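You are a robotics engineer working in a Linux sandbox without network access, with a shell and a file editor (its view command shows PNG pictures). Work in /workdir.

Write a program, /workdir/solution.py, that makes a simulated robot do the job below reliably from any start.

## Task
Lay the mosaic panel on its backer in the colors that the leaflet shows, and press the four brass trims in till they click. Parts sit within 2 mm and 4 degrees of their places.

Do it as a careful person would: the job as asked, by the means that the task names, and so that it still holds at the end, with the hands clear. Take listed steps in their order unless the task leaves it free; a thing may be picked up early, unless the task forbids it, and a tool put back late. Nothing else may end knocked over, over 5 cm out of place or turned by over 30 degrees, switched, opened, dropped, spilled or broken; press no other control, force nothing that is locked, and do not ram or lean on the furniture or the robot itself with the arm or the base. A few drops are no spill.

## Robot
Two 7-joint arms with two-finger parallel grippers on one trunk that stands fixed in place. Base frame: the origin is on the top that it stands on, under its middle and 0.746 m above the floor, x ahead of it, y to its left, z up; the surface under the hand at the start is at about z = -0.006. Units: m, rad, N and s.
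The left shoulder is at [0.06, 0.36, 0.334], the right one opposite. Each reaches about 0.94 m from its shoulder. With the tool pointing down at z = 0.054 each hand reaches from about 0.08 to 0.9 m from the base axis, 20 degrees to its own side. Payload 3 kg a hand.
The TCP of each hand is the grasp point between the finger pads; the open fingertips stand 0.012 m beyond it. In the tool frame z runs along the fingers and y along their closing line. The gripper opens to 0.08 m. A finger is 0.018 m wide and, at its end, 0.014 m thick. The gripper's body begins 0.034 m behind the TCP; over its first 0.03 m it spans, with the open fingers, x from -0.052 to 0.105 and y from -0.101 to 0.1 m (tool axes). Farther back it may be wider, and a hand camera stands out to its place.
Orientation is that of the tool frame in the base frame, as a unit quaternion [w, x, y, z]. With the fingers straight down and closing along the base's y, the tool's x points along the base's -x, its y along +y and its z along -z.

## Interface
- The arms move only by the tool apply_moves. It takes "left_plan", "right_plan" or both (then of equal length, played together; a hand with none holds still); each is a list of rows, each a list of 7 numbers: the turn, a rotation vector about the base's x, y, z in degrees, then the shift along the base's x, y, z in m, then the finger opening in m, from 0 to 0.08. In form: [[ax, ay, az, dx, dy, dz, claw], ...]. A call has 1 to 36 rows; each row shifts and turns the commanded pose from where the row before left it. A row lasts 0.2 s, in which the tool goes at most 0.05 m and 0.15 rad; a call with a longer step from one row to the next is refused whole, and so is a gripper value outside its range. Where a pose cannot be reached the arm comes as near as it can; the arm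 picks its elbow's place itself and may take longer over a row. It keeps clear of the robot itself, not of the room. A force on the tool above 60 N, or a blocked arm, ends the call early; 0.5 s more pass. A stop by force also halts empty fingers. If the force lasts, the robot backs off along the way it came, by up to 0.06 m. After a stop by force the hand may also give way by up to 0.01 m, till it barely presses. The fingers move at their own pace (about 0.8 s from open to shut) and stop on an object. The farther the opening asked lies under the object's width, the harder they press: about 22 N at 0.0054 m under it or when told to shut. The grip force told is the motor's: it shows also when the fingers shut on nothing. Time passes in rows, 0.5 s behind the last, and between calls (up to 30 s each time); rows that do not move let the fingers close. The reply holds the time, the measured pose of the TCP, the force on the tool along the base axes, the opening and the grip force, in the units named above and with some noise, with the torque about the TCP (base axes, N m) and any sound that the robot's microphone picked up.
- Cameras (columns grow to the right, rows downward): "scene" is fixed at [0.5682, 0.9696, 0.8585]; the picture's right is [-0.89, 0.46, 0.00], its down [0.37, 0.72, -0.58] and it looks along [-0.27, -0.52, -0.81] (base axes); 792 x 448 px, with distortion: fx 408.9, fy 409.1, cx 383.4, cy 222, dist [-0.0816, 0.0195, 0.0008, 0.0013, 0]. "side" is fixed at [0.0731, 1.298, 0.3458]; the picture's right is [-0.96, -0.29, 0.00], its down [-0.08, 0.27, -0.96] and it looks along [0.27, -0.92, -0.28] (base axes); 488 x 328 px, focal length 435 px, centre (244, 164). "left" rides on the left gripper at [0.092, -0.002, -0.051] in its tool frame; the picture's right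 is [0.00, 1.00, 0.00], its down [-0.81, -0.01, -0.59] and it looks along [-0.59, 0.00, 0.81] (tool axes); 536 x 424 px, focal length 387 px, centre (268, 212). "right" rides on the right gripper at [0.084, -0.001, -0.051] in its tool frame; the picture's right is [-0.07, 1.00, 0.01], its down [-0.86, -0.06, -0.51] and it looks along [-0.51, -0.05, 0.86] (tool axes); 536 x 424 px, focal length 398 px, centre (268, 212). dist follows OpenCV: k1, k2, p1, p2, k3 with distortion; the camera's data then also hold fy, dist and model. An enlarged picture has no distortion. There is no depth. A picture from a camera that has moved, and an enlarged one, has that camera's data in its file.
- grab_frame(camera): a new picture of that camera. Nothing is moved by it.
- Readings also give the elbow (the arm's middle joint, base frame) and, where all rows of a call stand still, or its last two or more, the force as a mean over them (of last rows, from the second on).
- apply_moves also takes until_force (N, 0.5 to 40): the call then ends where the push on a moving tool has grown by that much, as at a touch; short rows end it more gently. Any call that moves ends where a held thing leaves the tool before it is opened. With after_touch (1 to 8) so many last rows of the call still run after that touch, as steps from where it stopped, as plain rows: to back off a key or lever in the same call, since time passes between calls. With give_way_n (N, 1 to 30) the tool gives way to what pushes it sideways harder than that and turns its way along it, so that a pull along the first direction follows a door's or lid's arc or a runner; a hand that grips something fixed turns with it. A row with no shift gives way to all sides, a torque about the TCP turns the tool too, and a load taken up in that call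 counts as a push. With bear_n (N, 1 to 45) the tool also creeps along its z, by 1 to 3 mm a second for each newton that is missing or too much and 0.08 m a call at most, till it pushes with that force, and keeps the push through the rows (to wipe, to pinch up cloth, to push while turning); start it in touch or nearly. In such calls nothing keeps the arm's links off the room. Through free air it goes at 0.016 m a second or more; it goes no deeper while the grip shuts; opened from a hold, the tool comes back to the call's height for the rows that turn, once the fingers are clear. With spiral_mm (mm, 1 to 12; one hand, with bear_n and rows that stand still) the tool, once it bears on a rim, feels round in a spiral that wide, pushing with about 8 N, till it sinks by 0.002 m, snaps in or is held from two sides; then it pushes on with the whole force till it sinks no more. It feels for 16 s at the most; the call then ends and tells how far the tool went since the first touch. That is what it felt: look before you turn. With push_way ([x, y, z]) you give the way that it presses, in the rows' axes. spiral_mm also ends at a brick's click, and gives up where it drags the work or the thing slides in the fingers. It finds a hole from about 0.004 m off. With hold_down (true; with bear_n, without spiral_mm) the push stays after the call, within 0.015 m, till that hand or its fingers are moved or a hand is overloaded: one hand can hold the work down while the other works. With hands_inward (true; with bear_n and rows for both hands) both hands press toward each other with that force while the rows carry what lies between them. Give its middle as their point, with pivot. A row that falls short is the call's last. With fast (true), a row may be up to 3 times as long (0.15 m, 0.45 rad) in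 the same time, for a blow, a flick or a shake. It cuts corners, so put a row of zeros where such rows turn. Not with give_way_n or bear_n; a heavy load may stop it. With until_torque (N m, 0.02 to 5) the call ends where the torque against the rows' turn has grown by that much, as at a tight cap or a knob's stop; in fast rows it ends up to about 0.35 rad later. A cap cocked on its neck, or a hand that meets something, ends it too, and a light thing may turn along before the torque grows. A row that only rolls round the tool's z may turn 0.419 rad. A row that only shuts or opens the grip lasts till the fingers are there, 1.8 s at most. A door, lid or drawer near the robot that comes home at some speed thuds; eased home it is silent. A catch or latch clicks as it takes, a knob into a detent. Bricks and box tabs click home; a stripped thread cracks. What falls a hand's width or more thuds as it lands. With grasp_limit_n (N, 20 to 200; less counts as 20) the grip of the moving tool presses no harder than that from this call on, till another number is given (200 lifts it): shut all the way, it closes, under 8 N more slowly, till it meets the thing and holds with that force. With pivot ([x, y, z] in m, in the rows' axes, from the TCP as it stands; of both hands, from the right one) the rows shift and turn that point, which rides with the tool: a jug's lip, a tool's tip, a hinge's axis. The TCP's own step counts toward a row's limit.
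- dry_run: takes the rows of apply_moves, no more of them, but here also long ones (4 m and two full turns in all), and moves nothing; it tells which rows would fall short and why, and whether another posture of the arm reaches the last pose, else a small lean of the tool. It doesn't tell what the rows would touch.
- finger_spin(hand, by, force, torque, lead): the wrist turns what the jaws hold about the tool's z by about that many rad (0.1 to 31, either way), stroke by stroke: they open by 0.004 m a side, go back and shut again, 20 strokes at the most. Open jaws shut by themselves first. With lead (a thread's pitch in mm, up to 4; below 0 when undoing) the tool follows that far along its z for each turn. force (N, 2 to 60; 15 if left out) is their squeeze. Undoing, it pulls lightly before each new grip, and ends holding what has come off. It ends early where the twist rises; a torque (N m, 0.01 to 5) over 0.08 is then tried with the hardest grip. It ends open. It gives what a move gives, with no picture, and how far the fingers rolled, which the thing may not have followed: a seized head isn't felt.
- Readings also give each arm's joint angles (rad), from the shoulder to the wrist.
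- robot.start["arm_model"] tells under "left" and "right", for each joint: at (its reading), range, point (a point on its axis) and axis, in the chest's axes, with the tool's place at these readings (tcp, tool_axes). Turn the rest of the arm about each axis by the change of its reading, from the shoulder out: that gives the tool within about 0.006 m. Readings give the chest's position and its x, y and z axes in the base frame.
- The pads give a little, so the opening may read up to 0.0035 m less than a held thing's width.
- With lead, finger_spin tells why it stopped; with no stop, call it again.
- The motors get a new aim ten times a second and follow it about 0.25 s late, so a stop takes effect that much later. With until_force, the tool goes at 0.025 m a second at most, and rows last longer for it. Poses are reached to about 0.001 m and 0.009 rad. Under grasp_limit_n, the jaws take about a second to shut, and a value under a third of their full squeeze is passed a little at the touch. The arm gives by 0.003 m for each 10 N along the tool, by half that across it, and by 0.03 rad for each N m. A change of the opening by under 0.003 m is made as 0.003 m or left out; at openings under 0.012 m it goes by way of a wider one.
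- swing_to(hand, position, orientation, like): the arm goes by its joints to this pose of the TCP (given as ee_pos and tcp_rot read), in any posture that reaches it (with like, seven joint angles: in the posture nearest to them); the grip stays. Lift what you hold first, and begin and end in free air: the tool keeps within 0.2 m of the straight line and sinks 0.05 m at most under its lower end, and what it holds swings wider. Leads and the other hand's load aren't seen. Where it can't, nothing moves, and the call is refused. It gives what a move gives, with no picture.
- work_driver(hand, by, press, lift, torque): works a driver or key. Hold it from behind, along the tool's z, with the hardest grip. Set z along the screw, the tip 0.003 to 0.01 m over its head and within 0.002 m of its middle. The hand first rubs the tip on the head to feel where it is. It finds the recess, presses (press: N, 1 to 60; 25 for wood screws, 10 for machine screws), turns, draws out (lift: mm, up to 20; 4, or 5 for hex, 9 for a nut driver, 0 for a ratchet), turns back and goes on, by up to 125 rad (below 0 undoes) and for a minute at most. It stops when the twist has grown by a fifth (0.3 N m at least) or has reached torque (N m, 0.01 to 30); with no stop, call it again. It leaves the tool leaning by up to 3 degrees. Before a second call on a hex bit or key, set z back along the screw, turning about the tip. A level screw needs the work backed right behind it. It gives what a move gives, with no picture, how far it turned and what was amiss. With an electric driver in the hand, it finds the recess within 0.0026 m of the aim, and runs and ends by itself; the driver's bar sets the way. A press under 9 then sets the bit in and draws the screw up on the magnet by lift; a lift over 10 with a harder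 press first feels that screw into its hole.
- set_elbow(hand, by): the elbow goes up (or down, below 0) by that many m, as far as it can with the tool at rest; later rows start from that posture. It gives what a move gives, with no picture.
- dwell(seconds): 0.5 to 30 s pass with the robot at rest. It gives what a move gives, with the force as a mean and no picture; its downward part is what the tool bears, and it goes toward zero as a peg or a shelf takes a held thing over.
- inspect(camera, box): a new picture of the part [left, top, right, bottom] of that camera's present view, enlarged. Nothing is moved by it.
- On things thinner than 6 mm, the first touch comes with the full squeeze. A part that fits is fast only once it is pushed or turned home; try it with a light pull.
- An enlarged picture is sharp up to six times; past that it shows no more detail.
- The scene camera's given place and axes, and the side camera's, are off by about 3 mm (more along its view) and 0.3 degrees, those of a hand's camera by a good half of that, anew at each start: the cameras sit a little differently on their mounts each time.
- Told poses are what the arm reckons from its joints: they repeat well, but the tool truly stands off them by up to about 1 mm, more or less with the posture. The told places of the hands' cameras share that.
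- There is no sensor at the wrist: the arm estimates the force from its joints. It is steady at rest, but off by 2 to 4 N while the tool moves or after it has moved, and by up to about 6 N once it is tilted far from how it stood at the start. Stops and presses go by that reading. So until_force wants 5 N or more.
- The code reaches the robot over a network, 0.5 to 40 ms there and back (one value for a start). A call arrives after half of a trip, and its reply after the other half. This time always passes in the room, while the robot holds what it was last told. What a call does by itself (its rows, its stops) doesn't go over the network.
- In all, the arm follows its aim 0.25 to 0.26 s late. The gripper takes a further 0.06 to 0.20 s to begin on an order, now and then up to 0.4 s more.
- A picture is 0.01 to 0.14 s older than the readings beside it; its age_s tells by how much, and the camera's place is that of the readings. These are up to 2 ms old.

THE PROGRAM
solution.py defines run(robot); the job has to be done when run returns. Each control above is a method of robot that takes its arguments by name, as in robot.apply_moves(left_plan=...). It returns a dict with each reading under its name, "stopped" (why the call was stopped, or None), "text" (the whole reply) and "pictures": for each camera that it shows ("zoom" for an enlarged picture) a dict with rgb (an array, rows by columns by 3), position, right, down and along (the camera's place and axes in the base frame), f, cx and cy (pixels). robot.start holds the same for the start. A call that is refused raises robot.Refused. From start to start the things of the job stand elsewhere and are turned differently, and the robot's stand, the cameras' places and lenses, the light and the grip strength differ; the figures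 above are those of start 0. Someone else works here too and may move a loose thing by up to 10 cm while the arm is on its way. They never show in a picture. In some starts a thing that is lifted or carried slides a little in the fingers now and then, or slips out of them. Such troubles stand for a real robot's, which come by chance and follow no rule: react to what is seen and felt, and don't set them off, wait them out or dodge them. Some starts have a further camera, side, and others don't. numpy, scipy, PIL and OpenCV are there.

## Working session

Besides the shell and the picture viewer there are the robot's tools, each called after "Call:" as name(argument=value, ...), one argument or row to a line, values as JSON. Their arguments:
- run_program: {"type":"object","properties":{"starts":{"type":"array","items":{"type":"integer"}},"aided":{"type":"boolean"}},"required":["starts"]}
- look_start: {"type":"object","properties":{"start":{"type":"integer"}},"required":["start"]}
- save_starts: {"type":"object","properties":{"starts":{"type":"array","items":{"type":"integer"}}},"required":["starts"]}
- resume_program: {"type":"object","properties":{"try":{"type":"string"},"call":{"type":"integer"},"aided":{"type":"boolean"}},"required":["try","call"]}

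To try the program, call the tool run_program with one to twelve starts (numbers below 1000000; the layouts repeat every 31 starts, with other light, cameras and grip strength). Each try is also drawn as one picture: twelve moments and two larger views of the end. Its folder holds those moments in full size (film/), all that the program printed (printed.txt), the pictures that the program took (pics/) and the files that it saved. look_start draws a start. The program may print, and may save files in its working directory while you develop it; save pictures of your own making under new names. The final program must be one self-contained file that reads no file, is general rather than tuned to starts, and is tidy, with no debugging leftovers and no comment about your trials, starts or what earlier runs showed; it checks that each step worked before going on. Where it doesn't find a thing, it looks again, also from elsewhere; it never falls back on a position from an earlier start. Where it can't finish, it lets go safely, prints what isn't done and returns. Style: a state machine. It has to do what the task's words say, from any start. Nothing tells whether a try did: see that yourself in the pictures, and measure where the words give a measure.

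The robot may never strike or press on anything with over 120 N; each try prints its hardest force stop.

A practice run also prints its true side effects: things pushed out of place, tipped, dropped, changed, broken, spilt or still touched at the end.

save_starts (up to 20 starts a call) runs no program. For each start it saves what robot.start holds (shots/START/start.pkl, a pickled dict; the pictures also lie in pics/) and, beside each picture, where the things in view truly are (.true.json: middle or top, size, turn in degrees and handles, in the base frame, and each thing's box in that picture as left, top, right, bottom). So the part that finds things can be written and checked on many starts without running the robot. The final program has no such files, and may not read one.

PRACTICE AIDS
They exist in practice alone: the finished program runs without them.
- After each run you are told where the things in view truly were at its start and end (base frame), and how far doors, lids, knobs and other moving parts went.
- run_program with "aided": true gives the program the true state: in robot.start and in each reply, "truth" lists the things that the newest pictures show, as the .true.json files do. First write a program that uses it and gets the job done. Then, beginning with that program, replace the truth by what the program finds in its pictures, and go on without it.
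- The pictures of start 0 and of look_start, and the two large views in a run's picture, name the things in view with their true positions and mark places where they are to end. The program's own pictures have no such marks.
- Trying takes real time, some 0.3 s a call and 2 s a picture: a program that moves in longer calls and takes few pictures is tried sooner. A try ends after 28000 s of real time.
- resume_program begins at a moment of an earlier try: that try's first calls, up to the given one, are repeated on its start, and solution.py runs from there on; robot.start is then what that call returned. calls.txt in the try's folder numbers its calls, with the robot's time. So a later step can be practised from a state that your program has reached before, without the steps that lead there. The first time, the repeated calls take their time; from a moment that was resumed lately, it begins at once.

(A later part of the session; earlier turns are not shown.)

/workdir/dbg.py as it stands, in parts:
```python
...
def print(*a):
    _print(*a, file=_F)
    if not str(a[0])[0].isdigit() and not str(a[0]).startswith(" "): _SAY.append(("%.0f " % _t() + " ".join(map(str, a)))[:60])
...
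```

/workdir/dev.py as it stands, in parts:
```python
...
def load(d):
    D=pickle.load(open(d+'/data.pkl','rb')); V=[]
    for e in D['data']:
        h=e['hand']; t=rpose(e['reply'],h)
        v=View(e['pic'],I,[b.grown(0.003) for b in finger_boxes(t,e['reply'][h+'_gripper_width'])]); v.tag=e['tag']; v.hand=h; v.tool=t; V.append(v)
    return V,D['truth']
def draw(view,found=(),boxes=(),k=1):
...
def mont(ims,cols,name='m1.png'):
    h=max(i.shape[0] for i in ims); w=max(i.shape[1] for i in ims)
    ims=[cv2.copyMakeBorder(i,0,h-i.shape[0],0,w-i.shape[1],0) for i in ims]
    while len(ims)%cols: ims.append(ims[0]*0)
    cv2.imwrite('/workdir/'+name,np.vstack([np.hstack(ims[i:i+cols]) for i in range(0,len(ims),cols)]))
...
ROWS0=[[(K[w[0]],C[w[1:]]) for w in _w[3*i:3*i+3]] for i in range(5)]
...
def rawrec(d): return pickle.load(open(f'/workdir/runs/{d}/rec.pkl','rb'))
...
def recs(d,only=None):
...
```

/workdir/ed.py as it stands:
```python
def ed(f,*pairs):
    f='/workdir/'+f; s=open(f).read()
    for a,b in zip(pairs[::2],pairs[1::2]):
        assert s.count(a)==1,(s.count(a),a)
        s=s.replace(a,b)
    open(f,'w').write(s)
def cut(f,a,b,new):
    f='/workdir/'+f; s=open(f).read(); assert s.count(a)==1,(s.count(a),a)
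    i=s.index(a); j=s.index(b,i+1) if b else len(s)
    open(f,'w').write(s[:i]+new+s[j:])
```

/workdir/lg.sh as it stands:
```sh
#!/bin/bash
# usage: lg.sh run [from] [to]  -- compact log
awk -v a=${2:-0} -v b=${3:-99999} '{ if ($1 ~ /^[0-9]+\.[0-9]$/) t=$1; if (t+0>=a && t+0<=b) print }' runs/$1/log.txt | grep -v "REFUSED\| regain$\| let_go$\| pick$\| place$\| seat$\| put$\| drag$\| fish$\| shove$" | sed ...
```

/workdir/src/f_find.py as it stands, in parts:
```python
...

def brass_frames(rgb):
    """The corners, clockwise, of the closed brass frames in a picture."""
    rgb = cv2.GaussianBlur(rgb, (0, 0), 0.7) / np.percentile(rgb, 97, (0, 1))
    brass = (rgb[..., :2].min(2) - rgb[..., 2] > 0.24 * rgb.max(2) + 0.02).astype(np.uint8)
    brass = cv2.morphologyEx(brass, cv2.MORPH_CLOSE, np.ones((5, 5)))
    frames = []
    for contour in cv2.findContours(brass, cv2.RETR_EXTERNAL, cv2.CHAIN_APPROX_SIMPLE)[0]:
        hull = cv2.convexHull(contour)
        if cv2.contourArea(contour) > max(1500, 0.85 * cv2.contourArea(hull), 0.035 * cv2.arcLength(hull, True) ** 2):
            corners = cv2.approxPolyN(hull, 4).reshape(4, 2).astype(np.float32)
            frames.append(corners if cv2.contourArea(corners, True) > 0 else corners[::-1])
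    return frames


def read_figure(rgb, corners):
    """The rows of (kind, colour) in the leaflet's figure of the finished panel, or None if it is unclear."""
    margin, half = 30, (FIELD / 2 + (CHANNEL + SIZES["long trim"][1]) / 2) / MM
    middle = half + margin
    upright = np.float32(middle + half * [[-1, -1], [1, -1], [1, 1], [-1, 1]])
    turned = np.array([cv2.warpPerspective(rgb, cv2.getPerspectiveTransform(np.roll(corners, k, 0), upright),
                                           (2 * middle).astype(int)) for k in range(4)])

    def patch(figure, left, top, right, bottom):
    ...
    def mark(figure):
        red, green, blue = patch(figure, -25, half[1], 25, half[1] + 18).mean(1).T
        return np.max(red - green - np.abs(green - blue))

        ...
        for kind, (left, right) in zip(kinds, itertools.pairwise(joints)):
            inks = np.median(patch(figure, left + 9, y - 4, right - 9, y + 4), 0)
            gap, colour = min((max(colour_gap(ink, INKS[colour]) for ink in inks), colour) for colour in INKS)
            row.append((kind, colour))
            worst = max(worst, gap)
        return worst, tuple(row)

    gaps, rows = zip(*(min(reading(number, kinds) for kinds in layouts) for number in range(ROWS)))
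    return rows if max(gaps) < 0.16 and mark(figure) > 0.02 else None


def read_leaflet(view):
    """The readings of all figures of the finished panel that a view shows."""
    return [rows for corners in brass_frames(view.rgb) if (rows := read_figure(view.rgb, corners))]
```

Call:
run_program(
  starts=[85,223,95,96,100,102,103,105,106,108],
  aided=true,
)

```text
start 85: the program ran to its end; ended at 1326 s after 856 calls; force stops 0; side effects: none; picture: runs/047_start85/film.png
truly, at the start (base frame, m): ribbed backer middle [0.357, -0.001, -0.001], turned -89.0 degrees; long white tile middle [0.276, -0.307, -0.004], turned 17.0 degrees; short black tile middle [0.312, -0.179, -0.004], turned -68.0 degrees; medium brown tile middle [0.417, 0.35, -0.004], turned 63.0 degrees; medium green tile middle [0.157, -0.186, -0.004], turned 74.0 degrees; long brown tile middle [0.448, 0.229, -0.004], turned -86.0 degrees; short white tile middle [0.369, -0.177, -0.004], turned -74.0 degrees; short brown tile middle [0.272, -0.208, -0.004], turned -92.0 degrees; medium white tile middle [0.216, 0.226, -0.004], turned -94.0 degrees; long black tile middle [0.132, 0.211, -0.004], turned -106.0 degrees; long green tile middle [0.325, 0.383, -0.004], turned 86.0 degrees; medium black tile middle [0.205, 0.348, -0.004], turned 109.0 degrees; short brown tile middle [0.284, 0.357, -0.004], turned -89.0 degrees; medium brown tile middle [0.36, 0.343, -0.004], turned -94.0 degrees; short green tile middle [0.419, -0.193, -0.004], turned -63.0 degrees; long white tile middle [0.274, 0.233, -0.004], turned -88.0 degrees
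truly, at the end (base frame, m): ribbed backer middle [0.349, 0.0, -0.001], turned -88.0 degrees; long white tile middle [0.299, -0.063, 0.008], turned 92.0 degrees; short black tile middle [0.401, -0.01, 0.008], turned -88.0 degrees; medium brown tile middle [0.293, 0.072, 0.008], turned 92.0 degrees; medium green tile middle [0.371, 0.075, 0.008], turned 92.0 degrees; long brown tile middle [0.375, -0.011, 0.008], turned -88.0 degrees; short white tile middle [0.378, -0.084, 0.008], turned -88.0 degrees; short brown tile middle [0.345, 0.086, 0.008], turned -88.0 degrees; medium white tile middle [0.348, 0.025, 0.008], turned -88.0 degrees; long black tile middle [0.351, -0.061, 0.008], turned -87.0 degrees; long green tile middle [0.319, 0.062, 0.008], turned 92.0 degrees; medium black tile middle [0.323, -0.025, 0.008], turned 92.0 degrees; short brown tile middle [0.326, -0.087, 0.008], turned -88.0 degrees; medium brown tile middle [0.404, -0.071, 0.008], turned -87.0 degrees; short green tile middle [0.296, 0.01, 0.008], turned -88.0 degrees; long white tile middle [0.397, 0.064, 0.008], turned -88.0 degrees
3 738 place: stopped (left hand): the held thing left the tool; 941 pick: the brown medium tile is not where it was; 1326 The mosaic is laid and all four trims have clicked.

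start 223: the program ran to its end; ended at 1561 s after 805 calls; force stops 0; side effects: none; picture: runs/047_start223/film.png
truly, at the start (base frame, m): ribbed backer middle [0.369, -0.094, -0.002], turned -98.0 degrees; long white tile middle [0.354, 0.259, -0.004], turned 78.0 degrees; short black tile middle [0.239, -0.307, -0.004], turned 80.0 degrees; medium brown tile middle [0.365, 0.157, -0.004], turned -103.0 degrees; medium green tile middle [0.251, 0.104, -0.004], turned -78.0 degrees; long brown tile middle [0.31, 0.283, -0.004], turned -94.0 degrees; short white tile middle [0.366, -0.281, -0.004], turned -93.0 degrees; short brown tile middle [0.329, -0.364, -0.004], turned -170.0 degrees; medium white tile middle [0.171, 0.271, -0.004], turned -60.0 degrees; long black tile middle [0.259, 0.221, -0.004], turned -67.0 degrees; long green tile middle [0.403, 0.272, -0.004], turned -85.0 degrees; medium black tile middle [0.45, -0.315, -0.004], turned 92.0 degrees; short brown tile middle [0.162, -0.278, -0.004], turned -88.0 degrees; medium brown tile middle [0.441, 0.161, -0.004], turned -94.0 degrees; short green tile middle [0.319, -0.268, -0.004], turned -88.0 degrees; long white tile middle [0.117, 0.088, -0.004], turned 94.0 degrees
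truly, at the end (base frame, m): ribbed backer middle [0.342, -0.09, -0.002], turned -96.0 degrees; long white tile middle [0.398, -0.035, 0.007], turned 84.0 degrees; short black tile middle [0.391, -0.107, 0.007], turned 84.0 degrees; medium brown tile middle [0.385, -0.166, 0.007], turned -96.0 degrees; medium green tile middle [0.374, -0.021, 0.007], turned -96.0 degrees; long brown tile middle [0.366, -0.104, 0.007], turned -96.0 degrees; short white tile middle [0.358, -0.175, 0.007], turned -96.0 degrees; short brown tile middle [0.351, -0.007, 0.007], turned -96.0 degrees; medium white tile middle [0.176, 0.348, -0.004], turned -61.0 degrees; long black tile middle [0.336, -0.15, 0.007], turned -96.0 degrees; long green tile middle [0.403, 0.272, -0.004], turned -85.0 degrees; medium black tile middle [0.45, -0.315, -0.004], turned 92.0 degrees; short brown tile middle [0.162, -0.278, -0.004], turned -88.0 degrees; medium brown tile middle [0.441, 0.161, -0.004], turned -94.0 degrees; short green tile middle [0.319, -0.268, -0.004], turned -88.0 degrees; long white tile middle [0.117, 0.088, -0.004], turned 94.0 degrees
16 1450 choose: there is no room to get at the next part or its; 1523 choose: there is no room to get at the next part or its; 1561 Not done: white medium tile of step 4, green long tile

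start 95: the program ran to its end; ended at 1278 s after 878 calls; force stops 0; side effects: none; picture: runs/047_start95/film.png
truly, at the start (base frame, m): ribbed backer middle [0.361, 0.415, -0.002], turned -90.0 degrees; long white tile middle [0.277, 0.784, -0.005], turned 96.0 degrees; short black tile middle [0.312, 0.177, -0.005], turned -38.0 degrees; medium brown tile middle [0.37, 0.789, -0.005], turned -82.0 degrees; medium green tile middle [0.42, 0.807, -0.005], turned -89.0 degrees; long brown tile middle [0.147, 0.637, -0.005], turned -92.0 degrees; short white tile middle [0.376, 0.193, -0.005], turned -90.0 degrees; short brown tile middle [0.15, 0.227, -0.005], turned -105.0 degrees; medium white tile middle [0.12, 0.76, -0.005], turned -86.0 degrees; long black tile middle [0.426, 0.644, -0.005], turned -82.0 degrees; long green tile middle [0.224, 0.621, -0.005], turned -119.0 degrees; medium black tile middle [0.324, 0.801, -0.005], turned -84.0 degrees; short brown tile middle [0.264, 0.224, -0.005], turned -78.0 degrees; medium brown tile middle [0.352, 0.659, -0.005], turned 122.0 degrees; short green tile middle [0.417, 0.237, -0.005], turned -93.0 degrees; long white tile middle [0.293, 0.64, -0.005], turned -88.0 degrees
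truly, at the end (base frame, m): ribbed backer middle [0.348, 0.445, -0.002], turned -90.0 degrees; long white tile middle [0.295, 0.38, 0.007], turned 91.0 degrees; short black tile middle [0.402, 0.433, 0.007], turned 90.0 degrees; medium brown tile middle [0.294, 0.521, 0.007], turned 91.0 degrees; medium green tile middle [0.374, 0.522, 0.007], turned -90.0 degrees; long brown tile middle [0.375, 0.433, 0.007], turned -90.0 degrees; short white tile middle [0.375, 0.356, 0.007], turned -90.0 degrees; short brown tile middle [0.322, 0.357, 0.007], turned -89.0 degrees; medium white tile middle [0.348, 0.471, 0.007], turned -90.0 degrees; long black tile middle [0.348, 0.381, 0.007], turned 90.0 degrees; long green tile middle [0.32, 0.509, 0.007], turned -90.0 degrees; medium black tile middle [0.321, 0.42, 0.007], turned -90.0 degrees; short brown tile middle [0.347, 0.535, 0.007], turned -90.0 degrees; medium brown tile middle [0.402, 0.369, 0.007], turned 90.0 degrees; short green tile middle [0.294, 0.457, 0.007], turned -89.0 degrees; long white tile middle [0.401, 0.51, 0.007], turned -90.0 degrees
2 201 drag: the backer is not where it was; 1278 The mosaic is laid and all four trims have clicked.

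start 96: the program ran to its end; ended at 576 s after 583 calls; force stops 0; side effects: none; picture: runs/047_start96/film.png
truly, at the start (base frame, m): ribbed backer middle [0.405, 0.46, 0.007], turned -95.0 degrees; long white tile middle [0.478, 0.691, 0.004], turned -102.0 degrees; short black tile middle [0.31, 0.257, 0.004], turned -93.0 degrees; medium brown tile middle [0.434, 0.813, 0.004], turned 100.0 degrees; medium green tile middle [0.514, 0.816, 0.004], turned -108.0 degrees; long brown tile middle [0.229, 0.674, 0.004], turned -111.0 degrees; short white tile middle [0.324, 0.789, 0.004], turned 107.0 degrees; short brown tile middle [0.261, 0.265, 0.004], turned -105.0 degrees; medium white tile middle [0.4, 0.244, 0.004], turned 91.0 degrees; long black tile middle [0.384, 0.835, 0.004], turned -94.0 degrees; long green tile middle [0.309, 0.689, 0.004], turned -105.0 degrees; medium black tile middle [0.155, 0.265, 0.004], turned -90.0 degrees; short brown tile middle [0.222, 0.83, 0.004], turned 50.0 degrees; medium brown tile middle [0.417, 0.669, 0.004], turned -99.0 degrees; short green tile middle [0.449, 0.231, 0.004], turned -103.0 degrees; long white tile middle [0.36, 0.708, 0.004], turned -100.0 degrees
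truly, at the end (base frame, m): ribbed backer middle [0.405, 0.46, 0.007], turned -95.0 degrees; long white tile middle [0.478, 0.691, 0.004], turned -102.0 degrees; short black tile middle [0.31, 0.257, 0.004], turned -93.0 degrees; medium brown tile middle [0.434, 0.813, 0.004], turned 100.0 degrees; medium green tile middle [0.514, 0.816, 0.004], turned -108.0 degrees; long brown tile middle [0.229, 0.674, 0.004], turned -111.0 degrees; short white tile middle [0.324, 0.789, 0.004], turned 107.0 degrees; short brown tile middle [0.261, 0.265, 0.004], turned -105.0 degrees; medium white tile middle [0.4, 0.244, 0.004], turned 91.0 degrees; long black tile middle [0.384, 0.835, 0.004], turned -94.0 degrees; long green tile middle [0.309, 0.689, 0.004], turned -105.0 degrees; medium black tile middle [0.155, 0.265, 0.004], turned -90.0 degrees; short brown tile middle [0.222, 0.83, 0.004], turned 50.0 degrees; medium brown tile middle [0.417, 0.669, 0.004], turned -99.0 degrees; short green tile middle [0.449, 0.231, 0.004], turned -103.0 degrees; long white tile middle [0.36, 0.708, 0.004], turned -100.0 degrees
15 527 scout: the leaflet cannot be read; 569 scout: the leaflet cannot be read; 576 Not done: the whole panel

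start 100: the program ran to its end; ended at 1026 s after 705 calls; force stops 1, the hardest at 60 N; side effects: none; picture: runs/047_start100/film.png
truly, at the start (base frame, m): ribbed backer middle [0.37, -0.079, 0.006], turned -89.0 degrees; long white tile middle [0.381, 0.155, 0.002], turned -81.0 degrees; short black tile middle [0.318, -0.271, 0.002], turned -83.0 degrees; medium brown tile middle [0.441, -0.3, 0.002], turned -92.0 degrees; medium green tile middle [0.387, 0.278, 0.002], turned 80.0 degrees; long brown tile middle [0.189, 0.102, 0.002], turned -89.0 degrees; short white tile middle [0.385, -0.306, 0.002], turned -51.0 degrees; short brown tile middle [0.265, -0.3, 0.002], turned -73.0 degrees; medium white tile middle [0.229, 0.275, 0.002], turned -71.0 degrees; long black tile middle [0.453, 0.137, 0.002], turned -85.0 degrees; long green tile middle [0.235, 0.155, 0.002], turned -83.0 degrees; medium black tile middle [0.307, 0.128, 0.002], turned 78.0 degrees; short brown tile middle [0.135, -0.244, 0.002], turned -82.0 degrees; medium brown tile middle [0.309, 0.286, 0.002], turned -92.0 degrees; short green tile middle [0.081, 0.177, 0.002], turned -88.0 degrees; long white tile middle [0.436, 0.279, 0.002], turned -94.0 degrees
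truly, at the end (base frame, m): ribbed backer middle [0.356, -0.083, 0.006], turned -89.0 degrees; long white tile middle [0.413, -0.013, 0.015], turned -89.0 degrees; short black tile middle [0.414, -0.096, 0.015], turned -90.0 degrees; medium brown tile middle [0.297, -0.001, 0.015], turned -89.0 degrees; medium green tile middle [0.383, -0.001, 0.015], turned 91.0 degrees; long brown tile middle [0.385, -0.096, 0.015], turned -89.0 degrees; short white tile middle [0.386, -0.178, 0.015], turned -89.0 degrees; short brown tile middle [0.355, 0.012, 0.015], turned -89.0 degrees; medium white tile middle [0.356, -0.056, 0.015], turned -89.0 degrees; long black tile middle [0.357, -0.152, 0.015], turned -89.0 degrees; long green tile middle [0.326, -0.014, 0.015], turned -89.0 degrees; medium black tile middle [0.328, -0.11, 0.015], turned 91.0 degrees; short brown tile middle [0.329, -0.179, 0.015], turned -89.0 degrees; medium brown tile middle [0.415, -0.164, 0.015], turned -89.0 degrees; short green tile middle [0.298, -0.071, 0.015], turned 91.0 degrees; long white tile middle [0.3, -0.153, 0.015], turned -89.0 degrees
1 1026 The mosaic is laid and all four trims have clicked.

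start 102: the program ran to its end; ended at 1592 s after 1065 calls; force stops 0; side effects: none; picture: runs/047_start102/film.png
truly, at the start (base frame, m): ribbed backer middle [0.355, -0.058, 0.005], turned -88.0 degrees; long white tile middle [0.289, 0.159, 0.002], turned 92.0 degrees; short black tile middle [0.071, -0.167, 0.002], turned -75.0 degrees; medium brown tile middle [0.231, 0.328, 0.002], turned -71.0 degrees; medium green tile middle [0.42, 0.301, 0.002], turned -96.0 degrees; long brown tile middle [0.37, -0.424, 0.002], turned -152.0 degrees; short white tile middle [0.268, -0.284, 0.002], turned -70.0 degrees; short brown tile middle [0.382, -0.247, 0.002], turned -78.0 degrees; medium white tile middle [0.043, 0.168, 0.002], turned -128.0 degrees; long black tile middle [0.415, 0.145, 0.002], turned -96.0 degrees; long green tile middle [0.3, 0.309, 0.002], turned 100.0 degrees; medium black tile middle [0.364, 0.28, 0.002], turned -80.0 degrees; short brown tile middle [0.373, -0.32, 0.002], turned -113.0 degrees; medium brown tile middle [0.338, 0.153, 0.002], turned 109.0 degrees; short green tile middle [0.32, -0.294, 0.002], turned -113.0 degrees; long white tile middle [0.247, 0.142, 0.002], turned 97.0 degrees
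truly, at the end (base frame, m): ribbed backer middle [0.346, -0.063, 0.005], turned -86.0 degrees; long white tile middle [0.394, 0.004, 0.014], turned 94.0 degrees; short black tile middle [0.4, -0.071, 0.014], turned 94.0 degrees; medium brown tile middle [0.288, 0.009, 0.014], turned -86.0 degrees; medium green tile middle [0.367, 0.015, 0.014], turned -86.0 degrees; long brown tile middle [0.373, -0.073, 0.014], turned -86.0 degrees; short white tile middle [0.379, -0.149, 0.014], turned -86.0 degrees; short brown tile middle [0.325, -0.152, 0.014], turned -85.0 degrees; medium white tile middle [0.344, -0.039, 0.014], turned -86.0 degrees; long black tile middle [0.35, -0.126, 0.014], turned -86.0 degrees; long green tile middle [0.315, -0.001, 0.014], turned 94.0 degrees; medium black tile middle [0.321, -0.09, 0.014], turned 94.0 degrees; short brown tile middle [0.339, 0.025, 0.014], turned -86.0 degrees; medium brown tile middle [0.405, -0.135, 0.014], turned 94.0 degrees; short green tile middle [0.292, -0.055, 0.014], turned -86.0 degrees; long white tile middle [0.298, -0.13, 0.014], turned 94.0 degrees
7 1135 place: stopped (right hand): the held thing left the to; 1295 place: stopped (right hand): the held thing left the to; 1592 The mosaic is laid and all four trims have clicked.

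start 103: the program ran to its end; ended at 1288 s after 805 calls; force stops 0; side effects: none; picture: runs/047_start103/film.png
truly, at the start (base frame, m): ribbed backer middle [0.348, -0.124, 0.006], turned -94.0 degrees; long white tile middle [0.402, 0.19, 0.003], turned -70.0 degrees; short black tile middle [0.291, -0.326, 0.003], turned -82.0 degrees; medium brown tile middle [0.185, 0.265, 0.003], turned -85.0 degrees; medium green tile middle [0.462, 0.192, 0.003], turned -95.0 degrees; long brown tile middle [0.421, 0.081, 0.003], turned 76.0 degrees; short white tile middle [0.188, -0.307, 0.003], turned 88.0 degrees; short brown tile middle [0.145, -0.214, 0.003], turned -69.0 degrees; medium white tile middle [0.341, -0.348, 0.003], turned -90.0 degrees; long black tile middle [0.374, 0.09, 0.003], turned 84.0 degrees; long green tile middle [0.279, 0.233, 0.003], turned 98.0 degrees; medium black tile middle [0.147, 0.11, 0.003], turned -96.0 degrees; short brown tile middle [0.234, 0.129, 0.003], turned -105.0 degrees; medium brown tile middle [0.4, -0.343, 0.003], turned 117.0 degrees; short green tile middle [0.358, 0.269, 0.003], turned 76.0 degrees; long white tile middle [0.283, 0.1, 0.003], turned -98.0 degrees
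truly, at the end (base frame, m): ribbed backer middle [0.337, -0.158, 0.006], turned -93.0 degrees; long white tile middle [0.392, -0.098, 0.015], turned -93.0 degrees; short black tile middle [0.389, -0.173, 0.015], turned -93.0 degrees; medium brown tile middle [0.385, -0.236, 0.015], turned -94.0 degrees; medium green tile middle [0.367, -0.084, 0.015], turned -93.0 degrees; long brown tile middle [0.362, -0.172, 0.015], turned 87.0 degrees; short white tile middle [0.358, -0.247, 0.015], turned 87.0 degrees; short brown tile middle [0.341, -0.071, 0.015], turned -93.0 degrees; medium white tile middle [0.338, -0.134, 0.015], turned -93.0 degrees; long black tile middle [0.332, -0.221, 0.015], turned 87.0 degrees; long green tile middle [0.313, -0.094, 0.015], turned 87.0 degrees; medium black tile middle [0.308, -0.181, 0.015], turned -93.0 degrees; short brown tile middle [0.305, -0.244, 0.015], turned -93.0 degrees; medium brown tile middle [0.288, -0.08, 0.015], turned -93.0 degrees; short green tile middle [0.284, -0.143, 0.015], turned 87.0 degrees; long white tile middle [0.28, -0.218, 0.015], turned -93.0 degrees
2 237 drag: the backer is not where it was; 1288 The mosaic is laid and all four trims have clicked.

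start 105: the program ran to its end; ended at 1057 s after 723 calls; force stops 1, the hardest at 60 N; side effects: none; picture: runs/047_start105/film.png
truly, at the start (base frame, m): ribbed backer middle [0.395, 0.396, 0.006], turned -92.0 degrees; long white tile middle [0.488, 0.605, 0.003], turned -93.0 degrees; short black tile middle [0.487, 0.749, 0.003], turned -109.0 degrees; medium brown tile middle [0.112, 0.673, 0.003], turned -104.0 degrees; medium green tile middle [0.367, 0.759, 0.003], turned 91.0 degrees; long brown tile middle [0.313, 0.651, 0.003], turned -96.0 degrees; short white tile middle [0.385, 0.198, 0.003], turned -117.0 degrees; short brown tile middle [0.256, 0.196, 0.003], turned -100.0 degrees; medium white tile middle [0.335, 0.203, 0.003], turned 89.0 degrees; long black tile middle [0.417, 0.72, 0.003], turned 99.0 degrees; long green tile middle [0.404, 0.039, 0.003], turned -33.0 degrees; medium black tile middle [0.447, 0.165, 0.003], turned 109.0 degrees; short brown tile middle [0.193, 0.179, 0.003], turned -79.0 degrees; medium brown tile middle [0.27, 0.121, 0.003], turned -165.0 degrees; short green tile middle [0.181, 0.704, 0.003], turned -135.0 degrees; long white tile middle [0.434, 0.602, 0.003], turned 95.0 degrees
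truly, at the end (base frame, m): ribbed backer middle [0.388, 0.398, 0.006], turned -92.0 degrees; long white tile middle [0.33, 0.334, 0.015], turned -92.0 degrees; short black tile middle [0.443, 0.384, 0.015], turned -92.0 degrees; medium brown tile middle [0.335, 0.478, 0.015], turned -92.0 degrees; medium green tile middle [0.418, 0.476, 0.015], turned 88.0 degrees; long brown tile middle [0.415, 0.385, 0.015], turned -92.0 degrees; short white tile middle [0.412, 0.305, 0.015], turned -92.0 degrees; short brown tile middle [0.356, 0.308, 0.015], turned -92.0 degrees; medium white tile middle [0.389, 0.423, 0.015], turned 88.0 degrees; long black tile middle [0.385, 0.332, 0.015], turned 88.0 degrees; long green tile middle [0.362, 0.464, 0.015], turned 88.0 degrees; medium black tile middle [0.359, 0.374, 0.015], turned 88.0 degrees; short brown tile middle [0.39, 0.489, 0.015], turned -92.0 degrees; medium brown tile middle [0.44, 0.317, 0.015], turned -92.0 degrees; short green tile middle [0.332, 0.413, 0.015], turned -92.0 degrees; long white tile middle [0.445, 0.463, 0.015], turned 88.0 degrees
1 1057 The mosaic is laid and all four trims have clicked.

start 106: the program ran to its end; ended at 1993 s after 1268 calls; force stops 0; side effects: none; picture: runs/047_start106/film.png
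truly, at the start (base frame, m): ribbed backer middle [0.35, 0.116, 0.002], turned -90.0 degrees; long white tile middle [0.375, 0.365, -0.001], turned -98.0 degrees; short black tile middle [0.118, -0.046, -0.001], turned 123.0 degrees; medium brown tile middle [0.242, 0.478, -0.001], turned -87.0 degrees; medium green tile middle [0.337, 0.49, -0.001], turned -68.0 degrees; long brown tile middle [0.234, -0.134, -0.001], turned 6.0 degrees; short white tile middle [0.35, -0.065, -0.001], turned -84.0 degrees; short brown tile middle [0.31, -0.064, -0.001], turned 95.0 degrees; medium white tile middle [0.449, 0.348, -0.001], turned -86.0 degrees; long black tile middle [0.26, 0.356, -0.001], turned -94.0 degrees; long green tile middle [0.325, 0.325, -0.001], turned 92.0 degrees; medium black tile middle [0.417, 0.439, -0.001], turned -75.0 degrees; short brown tile middle [0.402, -0.079, -0.001], turned -66.0 degrees; medium brown tile middle [0.447, 0.509, -0.001], turned -70.0 degrees; short green tile middle [0.198, -0.062, -0.001], turned -78.0 degrees; long white tile middle [0.142, 0.489, -0.001], turned 117.0 degrees
truly, at the end (base frame, m): ribbed backer middle [0.356, 0.124, 0.002], turned -93.0 degrees; long white tile middle [0.413, 0.186, 0.011], turned -93.0 degrees; short black tile middle [0.41, 0.108, 0.011], turned -93.0 degrees; medium brown tile middle [0.405, 0.044, 0.011], turned 87.0 degrees; medium green tile middle [0.387, 0.2, 0.011], turned -93.0 degrees; long brown tile middle [0.382, 0.11, 0.011], turned 87.0 degrees; short white tile middle [0.377, 0.032, 0.011], turned -93.0 degrees; short brown tile middle [0.361, 0.214, 0.011], turned 87.0 degrees; medium white tile middle [0.357, 0.149, 0.011], turned -93.0 degrees; long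 black tile middle [0.352, 0.059, 0.011], turned -93.0 degrees; long green tile middle [0.332, 0.19, 0.011], turned 87.0 degrees; medium black tile middle [0.327, 0.101, 0.011], turned -93.0 degrees; short brown tile middle [0.323, 0.035, 0.011], turned -93.0 degrees; medium brown tile middle [0.306, 0.205, 0.011], turned -93.0 degrees; short green tile middle [0.302, 0.14, 0.011], turned -93.0 degrees; long white tile middle [0.297, 0.062, 0.011], turned -93.0 degrees
6 1323 drag: the brass short trim is not where it was; 1607 latch: the brass short trim of step 7 has not clicked; 1993 The mosaic is laid and all four trims have clicked.

start 108: the program ran to its end; ended at 1201 s after 801 calls; force stops 1, the hardest at 60 N; side effects: none; picture: runs/047_start108/film.png
truly, at the start (base frame, m): ribbed backer middle [0.376, -0.034, 0.004], turned -91.0 degrees; long white tile middle [0.307, 0.28, 0.001], turned -90.0 degrees; short black tile middle [0.115, 0.078, 0.001], turned -55.0 degrees; medium brown tile middle [0.207, 0.125, 0.001], turned 99.0 degrees; medium green tile middle [0.456, -0.241, 0.001], turned 98.0 degrees; long brown tile middle [0.348, 0.341, 0.001], turned -92.0 degrees; short white tile middle [0.138, 0.255, 0.001], turned 67.0 degrees; short brown tile middle [0.354, -0.253, 0.001], turned -68.0 degrees; medium white tile middle [0.393, -0.225, 0.001], turned 127.0 degrees; long black tile middle [0.432, 0.187, 0.001], turned -91.0 degrees; long green tile middle [0.314, 0.166, 0.001], turned 106.0 degrees; medium black tile middle [0.389, 0.292, 0.001], turned -118.0 degrees; short brown tile middle [0.253, 0.273, 0.001], turned 123.0 degrees; medium brown tile middle [0.368, 0.157, 0.001], turned -88.0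 degrees; short green tile middle [0.144, -0.203, 0.001], turned -81.0 degrees; long white tile middle [0.302, -0.239, 0.001], turned -77.0 degrees
truly, at the end (base frame, m): ribbed backer middle [0.361, -0.038, 0.004], turned -91.0 degrees; long white tile middle [0.306, -0.1, 0.012], turned -91.0 degrees; short black tile middle [0.413, -0.052, 0.012], turned -91.0 degrees; medium brown tile middle [0.309, 0.038, 0.012], turned 89.0 degrees; medium green tile middle [0.388, 0.036, 0.012], turned 89.0 degrees; long brown tile middle [0.387, -0.051, 0.012], turned -91.0 degrees; short white tile middle [0.385, -0.125, 0.012], turned 89.0 degrees; short brown tile middle [0.333, -0.125, 0.012], turned -91.0 degrees; medium white tile middle [0.361, -0.014, 0.012], turned 89.0 degrees; long black tile middle [0.359, -0.101, 0.012], turned -91.0 degrees; long green tile middle [0.335, 0.025, 0.012], turned 89.0 degrees; medium black tile middle [0.334, -0.061, 0.012], turned -91.0 degrees; short brown tile middle [0.361, 0.048, 0.012], turned 89.0 degrees; medium brown tile middle [0.412, -0.113, 0.012], turned -91.0 degrees; short green tile middle [0.308, -0.025, 0.012], turned -91.0 degrees; long white tile middle [0.414, 0.024, 0.012], turned -91.0 degrees
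3 802 put: the part did not come down on the table; 1012 pick: the brass long trim is not where it was; 1201 The mosaic is laid and all four trims have clicked.
```

```bash
cd /workdir && ./lg.sh 047_start223 | grep -v "backer 0\|width" | awk '/white medium|medium tile/{f=1} f' | grep -B14 -A3 -m1 "no room"; cat > t93.py <<'E'
from dev import *
R=rawrec('047_start96'); V=recs(R,range(1,13)); ims=[]
for v in V:
    im=draw(v)
    F=brass_frames(v.rgb)
    for c in F: cv2.polylines(im,[c.astype(np.int32)],True,(0,0,255))
    print(v.n,v.hand,len(F),len(read_leaflet(v))); ims.append(cv2.resize(im,None,fx=.75,fy=.75,interpolation=cv2.INTER_AREA))
mont(ims,4)
E
python t93.py
```

```text
1 left 0 0
2 left 0 0
3 left 0 0
4 left 0 0
5 left 0 0
6 left 0 0
7 left 0 0
8 left 0 0
9 left 0 0
10 left 0 0
11 left 0 0
12 left 1 0
```

View /workdir/m1.png

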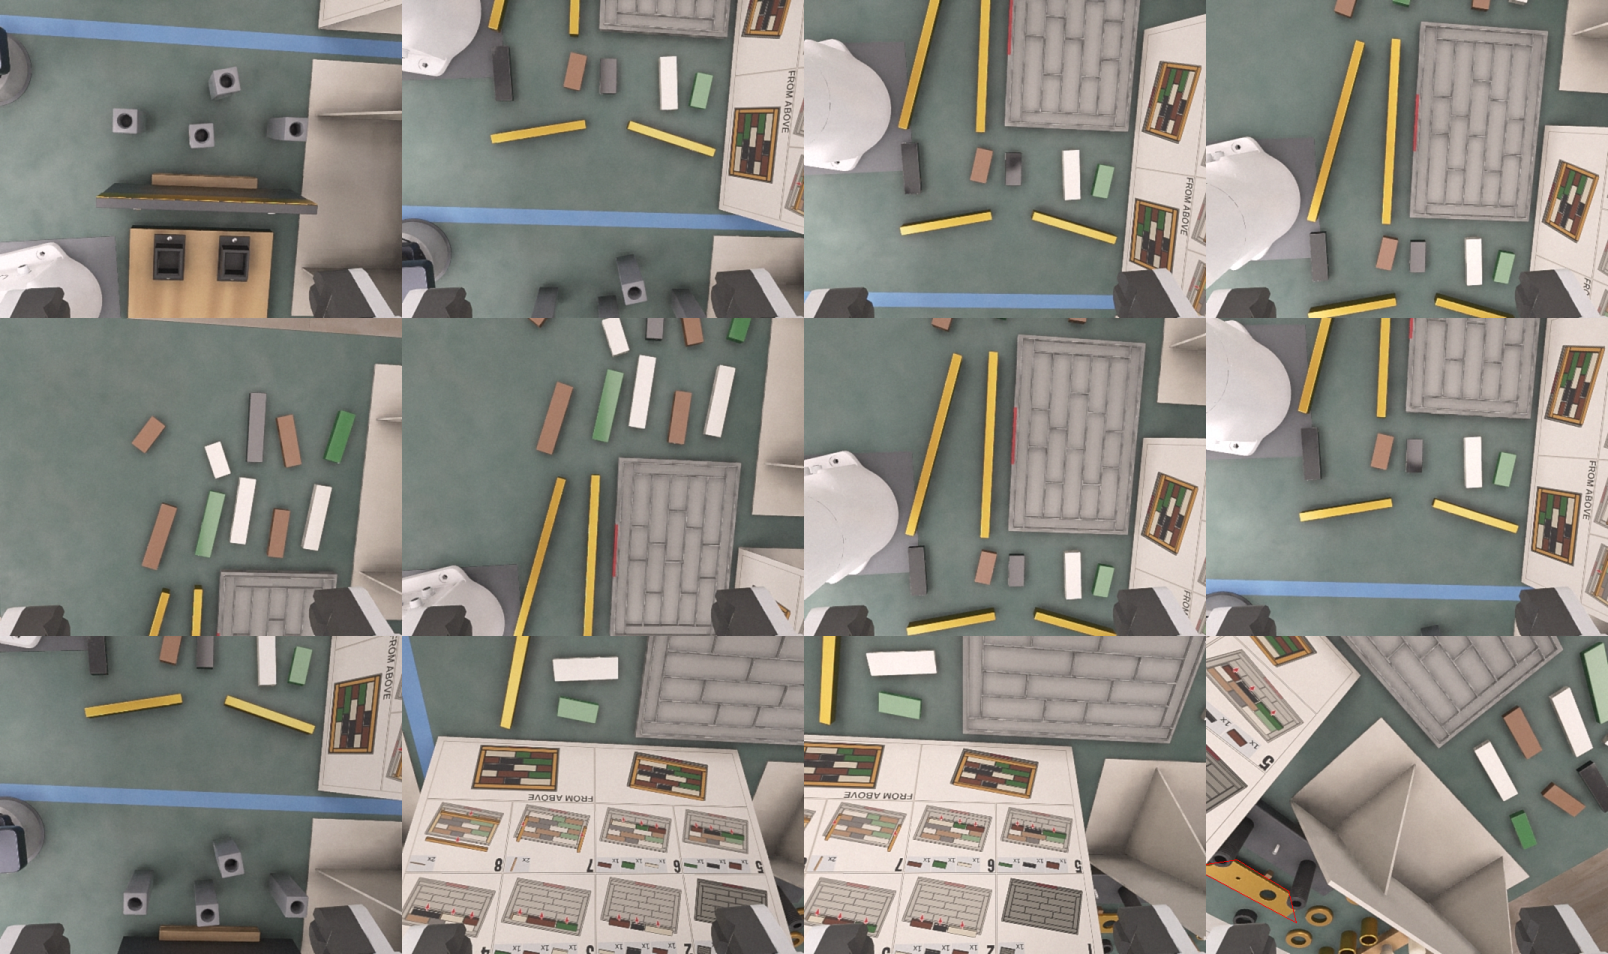

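```bash
cd /workdir && cat > t94.py <<'E'
from dev import *
R=rawrec('047_start96'); V=recs(R,[2,9,10]); ims=[]
for v,(x,y) in zip(V,((400,125),(400,40),(75,110))):
    rgb = cv2.GaussianBlur(v.rgb, (0, 0), 0.7) / np.percentile(v.rgb, 97, (0, 1))
    s=(rgb[..., :2].min(2) - rgb[..., 2]-0.02)/rgb.max(2)
    c=lambda im: cv2.resize(im[y:y+136,x:x+136],None,fx=3,fy=3,interpolation=cv2.INTER_NEAREST)
    ims+=[c(draw(v)),c(np.dstack([s>0.12,s>0.18,s>0.24]).astype(np.uint8)*255)]
mont(ims,4)
E
python t94.py; ./lg.sh 047_start223 | grep -v "backer 0\|width" | grep -B22 -A3 -m1 "choose: there"
```

```text
(no output)
```

View /workdir/m1.png

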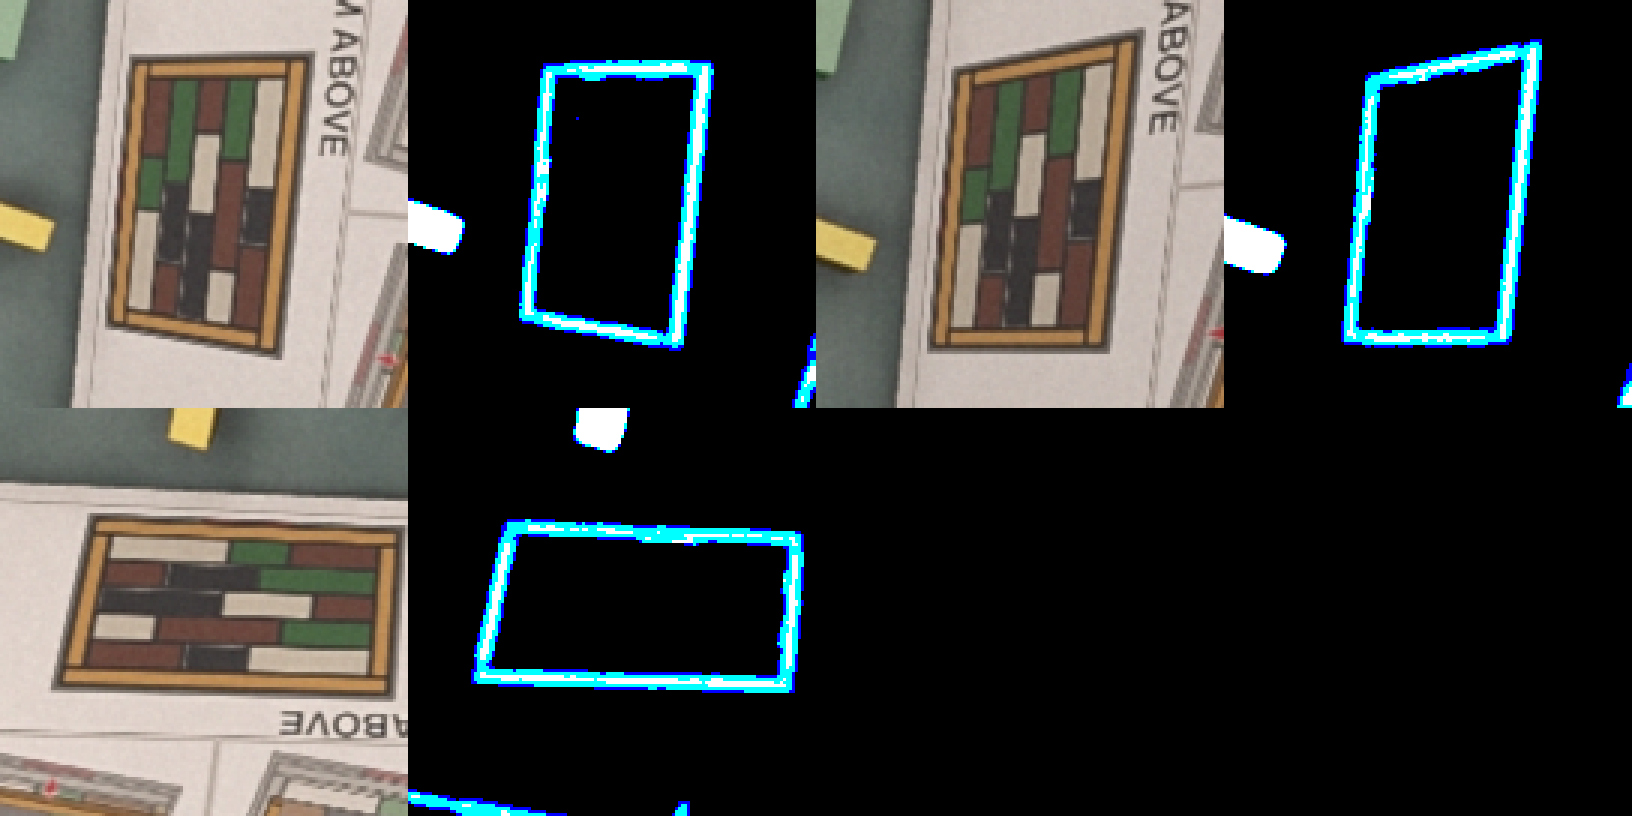

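```bash
cd /workdir && cat > t95.py <<'E'
from dev import *
import os
S={}
for f in sorted(glob.glob('runs/*/rec.pkl')):
    d=f.split('/')[1]
    try: R=rawrec(d)
    except Exception as e: continue
    im=[e['rgb'] for e in R if e['state']=='scout'][:7]
    if im and im[0].ndim<3: S[d.split('start')[1]]=im
pickle.dump(S,open('o95.pkl','wb')); print(len(S))
E
python t95.py; PYTHONPATH=. python - <<'E'
from ed import *
ed('src/f_find.py','def brass_frames(rgb):','def brass_frames(rgb, yellowness):','> 0.24 * rgb.max(2) + 0.02','> yellowness * rgb.max(2) + 0.02')
E
cat > t96.py <<'E'
from dev import *
import inspect
src=open('src/f_find.py').read(); s=src[src.index('def read_figure'):src.index('def read_leaflet')].replace('return rows if max(gaps) < 0.16 and mark(figure) > 0.02 else None','return rows,max(gaps),mark(figure)').replace('read_figure','rf'); exec(s)
S=pickle.load(open('o95.pkl','rb')); T=tuple(map(tuple,ROWS0)); W=[]
for k,ims in S.items():
    out=[]
    for y in (0.3,0.24,0.18,0.13):
        r=[rf(im,c) for im in (cv2.imdecode(i,1).astype(np.float32) for i in ims[:5]) for c in brass_frames(im,y)]
        good=[x for x in r if x[0]==T]; W+=[(round(x[1],2),round(float(x[2]),3),k,y) for x in r if x[0]!=T]
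        out.append('%d/%d %.2f %.2f'%(sum(x[1]<0.16 and x[2]>0.02 for x in good),len(good),min([x[1] for x in good],default=9),max([x[2] for x in good],default=0)))
    print(k.rjust(4),' | '.join(out))
print(sorted(W)[:12])
E
python t96.py; grep -n "INKS\|def colour_gap" -A4 src/d_kit.py | head -30
```

```text
55
   4 2/3 0.08 0.10 | 3/4 0.05 0.19 | 3/4 0.07 0.19 | 2/4 0.07 0.19
   9 1/1 0.06 0.19 | 2/2 0.06 0.19 | 2/2 0.06 0.18 | 2/2 0.06 0.18
  35 1/1 0.06 0.09 | 4/4 0.08 0.09 | 4/4 0.10 0.09 | 3/4 0.11 0.09
  66 0/0 9.00 0.00 | 2/2 0.08 0.13 | 4/4 0.09 0.13 | 4/4 0.11 0.13
   0 0/0 9.00 0.00 | 2/2 0.05 0.15 | 4/4 0.06 0.15 | 4/4 0.06 0.16
   1 4/4 0.05 0.14 | 4/4 0.07 0.14 | 4/4 0.07 0.14 | 4/4 0.11 0.14
   2 2/2 0.05 0.14 | 4/4 0.06 0.13 | 4/4 0.07 0.13 | 3/4 0.10 0.13
   3 0/0 9.00 0.00 | 4/4 0.07 0.14 | 4/4 0.07 0.14 | 4/4 0.08 0.14
   5 3/3 0.06 0.15 | 3/4 0.08 0.15 | 3/4 0.08 0.15 | 3/4 0.10 0.15
   6 0/0 9.00 0.00 | 2/3 0.10 0.12 | 2/4 0.09 0.11 | 1/4 0.11 0.11
   7 1/1 0.07 0.03 | 2/3 0.08 0.13 | 2/3 0.10 0.12 | 2/3 0.12 0.12
   8 0/0 9.00 0.00 | 3/3 0.09 0.15 | 4/4 0.09 0.15 | 4/4 0.10 0.15
  10 0/0 9.00 0.00 | 2/2 0.07 0.13 | 3/3 0.06 0.13 | 3/3 0.08 0.13
  11 1/2 0.06 0.10 | 2/3 0.07 0.17 | 2/3 0.08 0.17 | 1/3 0.07 0.17
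  12 0/0 9.00 0.00 | 2/3 0.08 0.13 | 2/4 0.09 0.13 | 2/4 0.09 0.13
  13 1/2 0.07 0.12 | 2/3 0.08 0.13 | 2/3 0.10 0.12 | 1/3 0.11 0.12
  14 2/2 0.06 0.16 | 2/2 0.06 0.16 | 2/2 0.07 0.16 | 2/2 0.08 0.16
  15 1/1 0.08 0.12 | 3/3 0.07 0.12 | 4/4 0.07 0.12 | 4/4 0.09 0.12
  16 0/0 9.00 0.00 | 3/3 0.07 0.13 | 3/3 0.07 0.13 | 3/3 0.08 0.13
  17 0/1 0.10 0.02 | 2/3 0.08 0.13 | 2/4 0.10 0.13 | 2/4 0.10 0.12
  18 0/0 9.00 0.00 | 2/2 0.10 0.13 | 4/4 0.11 0.12 | 4/4 0.11 0.12
  19 0/0 9.00 0.00 | 3/3 0.10 0.12 | 3/3 0.11 0.12 | 3/3 0.10 0.12
  20 3/3 0.07 0.14 | 4/4 0.08 0.14 | 4/4 0.09 0.14 | 3/4 0.10 0.14
  31 2/2 0.07 0.17 | 4/4 0.07 0.19 | 4/4 0.09 0.19 | 4/4 0.10 0.19
  33 2/2 0.06 0.15 | 3/3 0.06 0.15 | 4/4 0.07 0.17 | 3/4 0.08 0.17
  34 1/1 0.05 0.15 | 4/4 0.06 0.15 | 4/4 0.06 0.15 | 4/4 0.06 0.15
  39 1/1 0.09 0.08 | 4/4 0.06 0.18 | 3/3 0.06 0.18 | 3/3 0.07 0.18
  40 0/0 9.00 0.00 | 2/2 0.08 0.14 | 2/2 0.08 0.14 | 2/2 0.09 0.14
  45 0/0 9.00 0.00 | 2/2 0.06 0.15 | 4/4 0.06 0.15 | 4/4 0.06 0.15
  21 2/2 0.09 0.16 | 3/3 0.09 0.16 | 3/3 0.10 0.16 | 3/3 0.09 0.16
  23 2/2 0.06 0.12 | 2/3 0.05 0.15 | 2/3 0.06 0.15 | 2/3 0.08 0.15
  27 0/0 9.00 0.00 | 1/1 0.10 0.04 | 4/4 0.08 0.12 | 4/4 0.09 0.12
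  28 0/0 9.00 0.00 | 2/3 0.09 0.15 | 2/3 0.10 0.15 | 2/3 0.13 0.15
  29 0/0 9.00 0.00 | 3/3 0.05 0.15 | 3/3 0.05 0.15 | 4/4 0.07 0.15
  58 0/0 9.00 0.00 | 2/2 0.06 0.14 | 2/2 0.08 0.15 | 2/2 0.07 0.15
 207 1/1 0.05 0.20 | 4/4 0.05 0.19 | 4/4 0.07 0.19 | 4/4 0.08 0.19
 213 1/1 0.07 0.15 | 2/2 0.07 0.15 | 2/2 0.08 0.15 | 3/3 0.09 0.15
 217 3/3 0.05 0.18 | 3/3 0.05 0.18 | 3/3 0.06 0.18 | 3/3 0.06 0.18
 218 0/0 9.00 0.00 | 3/3 0.08 0.09 | 3/4 0.05 0.17 | 3/4 0.07 0.17
 222 0/0 9.00 0.00 | 3/3 0.06 0.16 | 3/4 0.07 0.16 | 4/4 0.08 0.16
 223 0/0 9.00 0.00 | 2/2 0.09 0.13 | 4/4 0.10 0.13 | 3/3 0.11 0.13
 225 0/0 9.00 0.00 | 2/2 0.06 0.13 | 3/3 0.06 0.14 | 3/3 0.06 0.13
 228 0/0 9.00 0.00 | 2/2 0.11 0.10 | 3/3 0.11 0.14 | 3/3 0.10 0.14
  62 3/3 0.05 0.16 | 4/4 0.06 0.16 | 4/4 0.07 0.16 | 4/4 0.09 0.16
  68 0/0 9.00 0.00 | 3/3 0.11 0.11 | 4/4 0.12 0.13 | 3/4 0.12 0.13
  76 2/2 0.04 0.13 | 2/2 0.06 0.13 | 2/2 0.07 0.13 | 2/2 0.13 0.13
  85 3/4 0.05 0.13 | 3/4 0.06 0.13 | 3/4 0.07 0.13 | 4/4 0.11 0.13
 100 0/0 9.00 0.00 | 1/1 0.05 0.14 | 3/3 0.06 0.14 | 4/4 0.08 0.14
 102 1/3 0.08 0.11 | 2/4 0.08 0.14 | 2/4 0.09 0.14 | 2/4 0.09 0.14
 103 0/0 9.00 0.00 | 3/3 0.07 0.14 | 3/3 0.09 0.15 | 3/3 0.11 0.14
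 105 0/0 9.00 0.00 | 4/4 0.04 0.18 | 4/4 0.07 0.18 | 3/4 0.09 0.18
 106 0/0 9.00 0.00 | 1/2 0.09 0.12 | 3/4 0.09 0.12 | 3/4 0.10 0.12
 108 2/2 0.08 0.12 | 4/4 0.07 0.12 | 4/4 0.09 0.12 | 4/4 0.08 0.11
  95 0/0 9.00 0.00 | 3/3 0.11 0.11 | 4/4 0.10 0.11 | 4/4 0.11 0.11
  96 0/0 9.00 0.00 | 0/0 9.00 0.00 | 4/4 0.08 0.15 | 4/4 0.10 0.15
[(0.13, -0.115, '76', 0.13), (0.13, 0.001, '223', 0.13), (0.14, -0.062, '76', 0.13), (0.15, 0.032, '76', 0.13), (0.18, 0.0, '39', 0.13), (0.19, 0.005, '223', 0.13), (0.21, 0.004, '13', 0.18), (0.21, 0.004, '13', 0.24), (0.23, 0.005, '13', 0.13), (0.23, 0.084, '222', 0.13), (0.23, 0.104, '222', 0.18), (0.25, 0.0, '39', 0.13)]
19:INKS = {"white": (0.92, 0.91, 0.86), "black": (0.22, 0.22, 0.23), "brown": (0.46, 0.28, 0.2),
20-        "green": (0.23, 0.43, 0.23)}
21-
22-
23-@dataclass(eq=False)
```

```bash
cd /workdir && PYTHONPATH=. python - <<'E'
from ed import *
ed('src/f_find.py','''    return [rows for corners in brass_frames(view.rgb) if (rows := read_figure(view.rgb, corners))]
''','''    return max(([rows for corners in brass_frames(view.rgb, yellowness) if (rows := read_figure(view.rgb, corners))]
                for yellowness in (0.24, 0.19, 0.15)), key=len)
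''')
E
grep -v "backer 0\|width\|REFUSED" runs/047_start223/log.txt | grep -B32 -A1 -m1 "there is no room" | cut -c1-150
```

```text
 515.8 place
    #46 box 0.72 d [ 0.1  0.  -0.6] [-0. -0.  0.]
    touch 20.3 over table, 9.5 over lowest
 525.3 seat
    touch 20.6 over table, 4.1 over lowest
 529.4 CHOOSE right pick black long tile of step 4 long tile [0.259 0.221] [ 0.076 -0.37 ] lean 0 cost 0.8 cpu 0.3 
 529.4 pick
    #47 box 0.92 d [ 2.  -0.9 -0. ] [0. 0. 1.]
    touch 0.1 over table, 6.1 over lowest
 542.6 place
    #48 box 0.73 d [ 0.1  0.1 -0. ] [ 0. -0. -0.]
    touch 20.6 over table, 10.0 over lowest
 552.5 seat
    touch 20.5 over table, 4.0 over lowest
 556.6 CHOOSE left pick brown short tile of step 4 short tile [ 0.329 -0.364] [0.022 0.357] lean 0 cost 1.8 cpu 0.2 
 556.6 pick
    #49 box 0.95 d [ 0.4 -0.1  0. ] [-0. -0. -0.]
    touch 0.5 over table, 6.5 over lowest
 581.8 place
    #50 box 0.93 d [ 0.   0.1 -0.2] [-0. -0.  0.]
    touch 20.8 over table, 10.6 over lowest
 592.8 seat
    touch 20.6 over table, 4.1 over lowest
 597.0 CHOOSE right pick None medium tile [0.17  0.271] [ 0.02  -0.055] lean 18 cost 0.9 cpu 1.5 
 597.0 pick
    #51 box 0.74 d [0.5 0.8 0. ] [-0.   0.   2.3]
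    touch 2.9 over table, 8.9 over lowest
pick: the medium tile is not held as it should be
 624.6 let_go
 628.8 regain
    #55 stray white 68 0.97 (array([0.176, 0.349, 0.005]), 'yaw 119 tilt 2 h 9')
      true [0.176 0.348 0.005] -61.0 0
choose: there is no room to get at the next part or its place
 650.2 let_go
```

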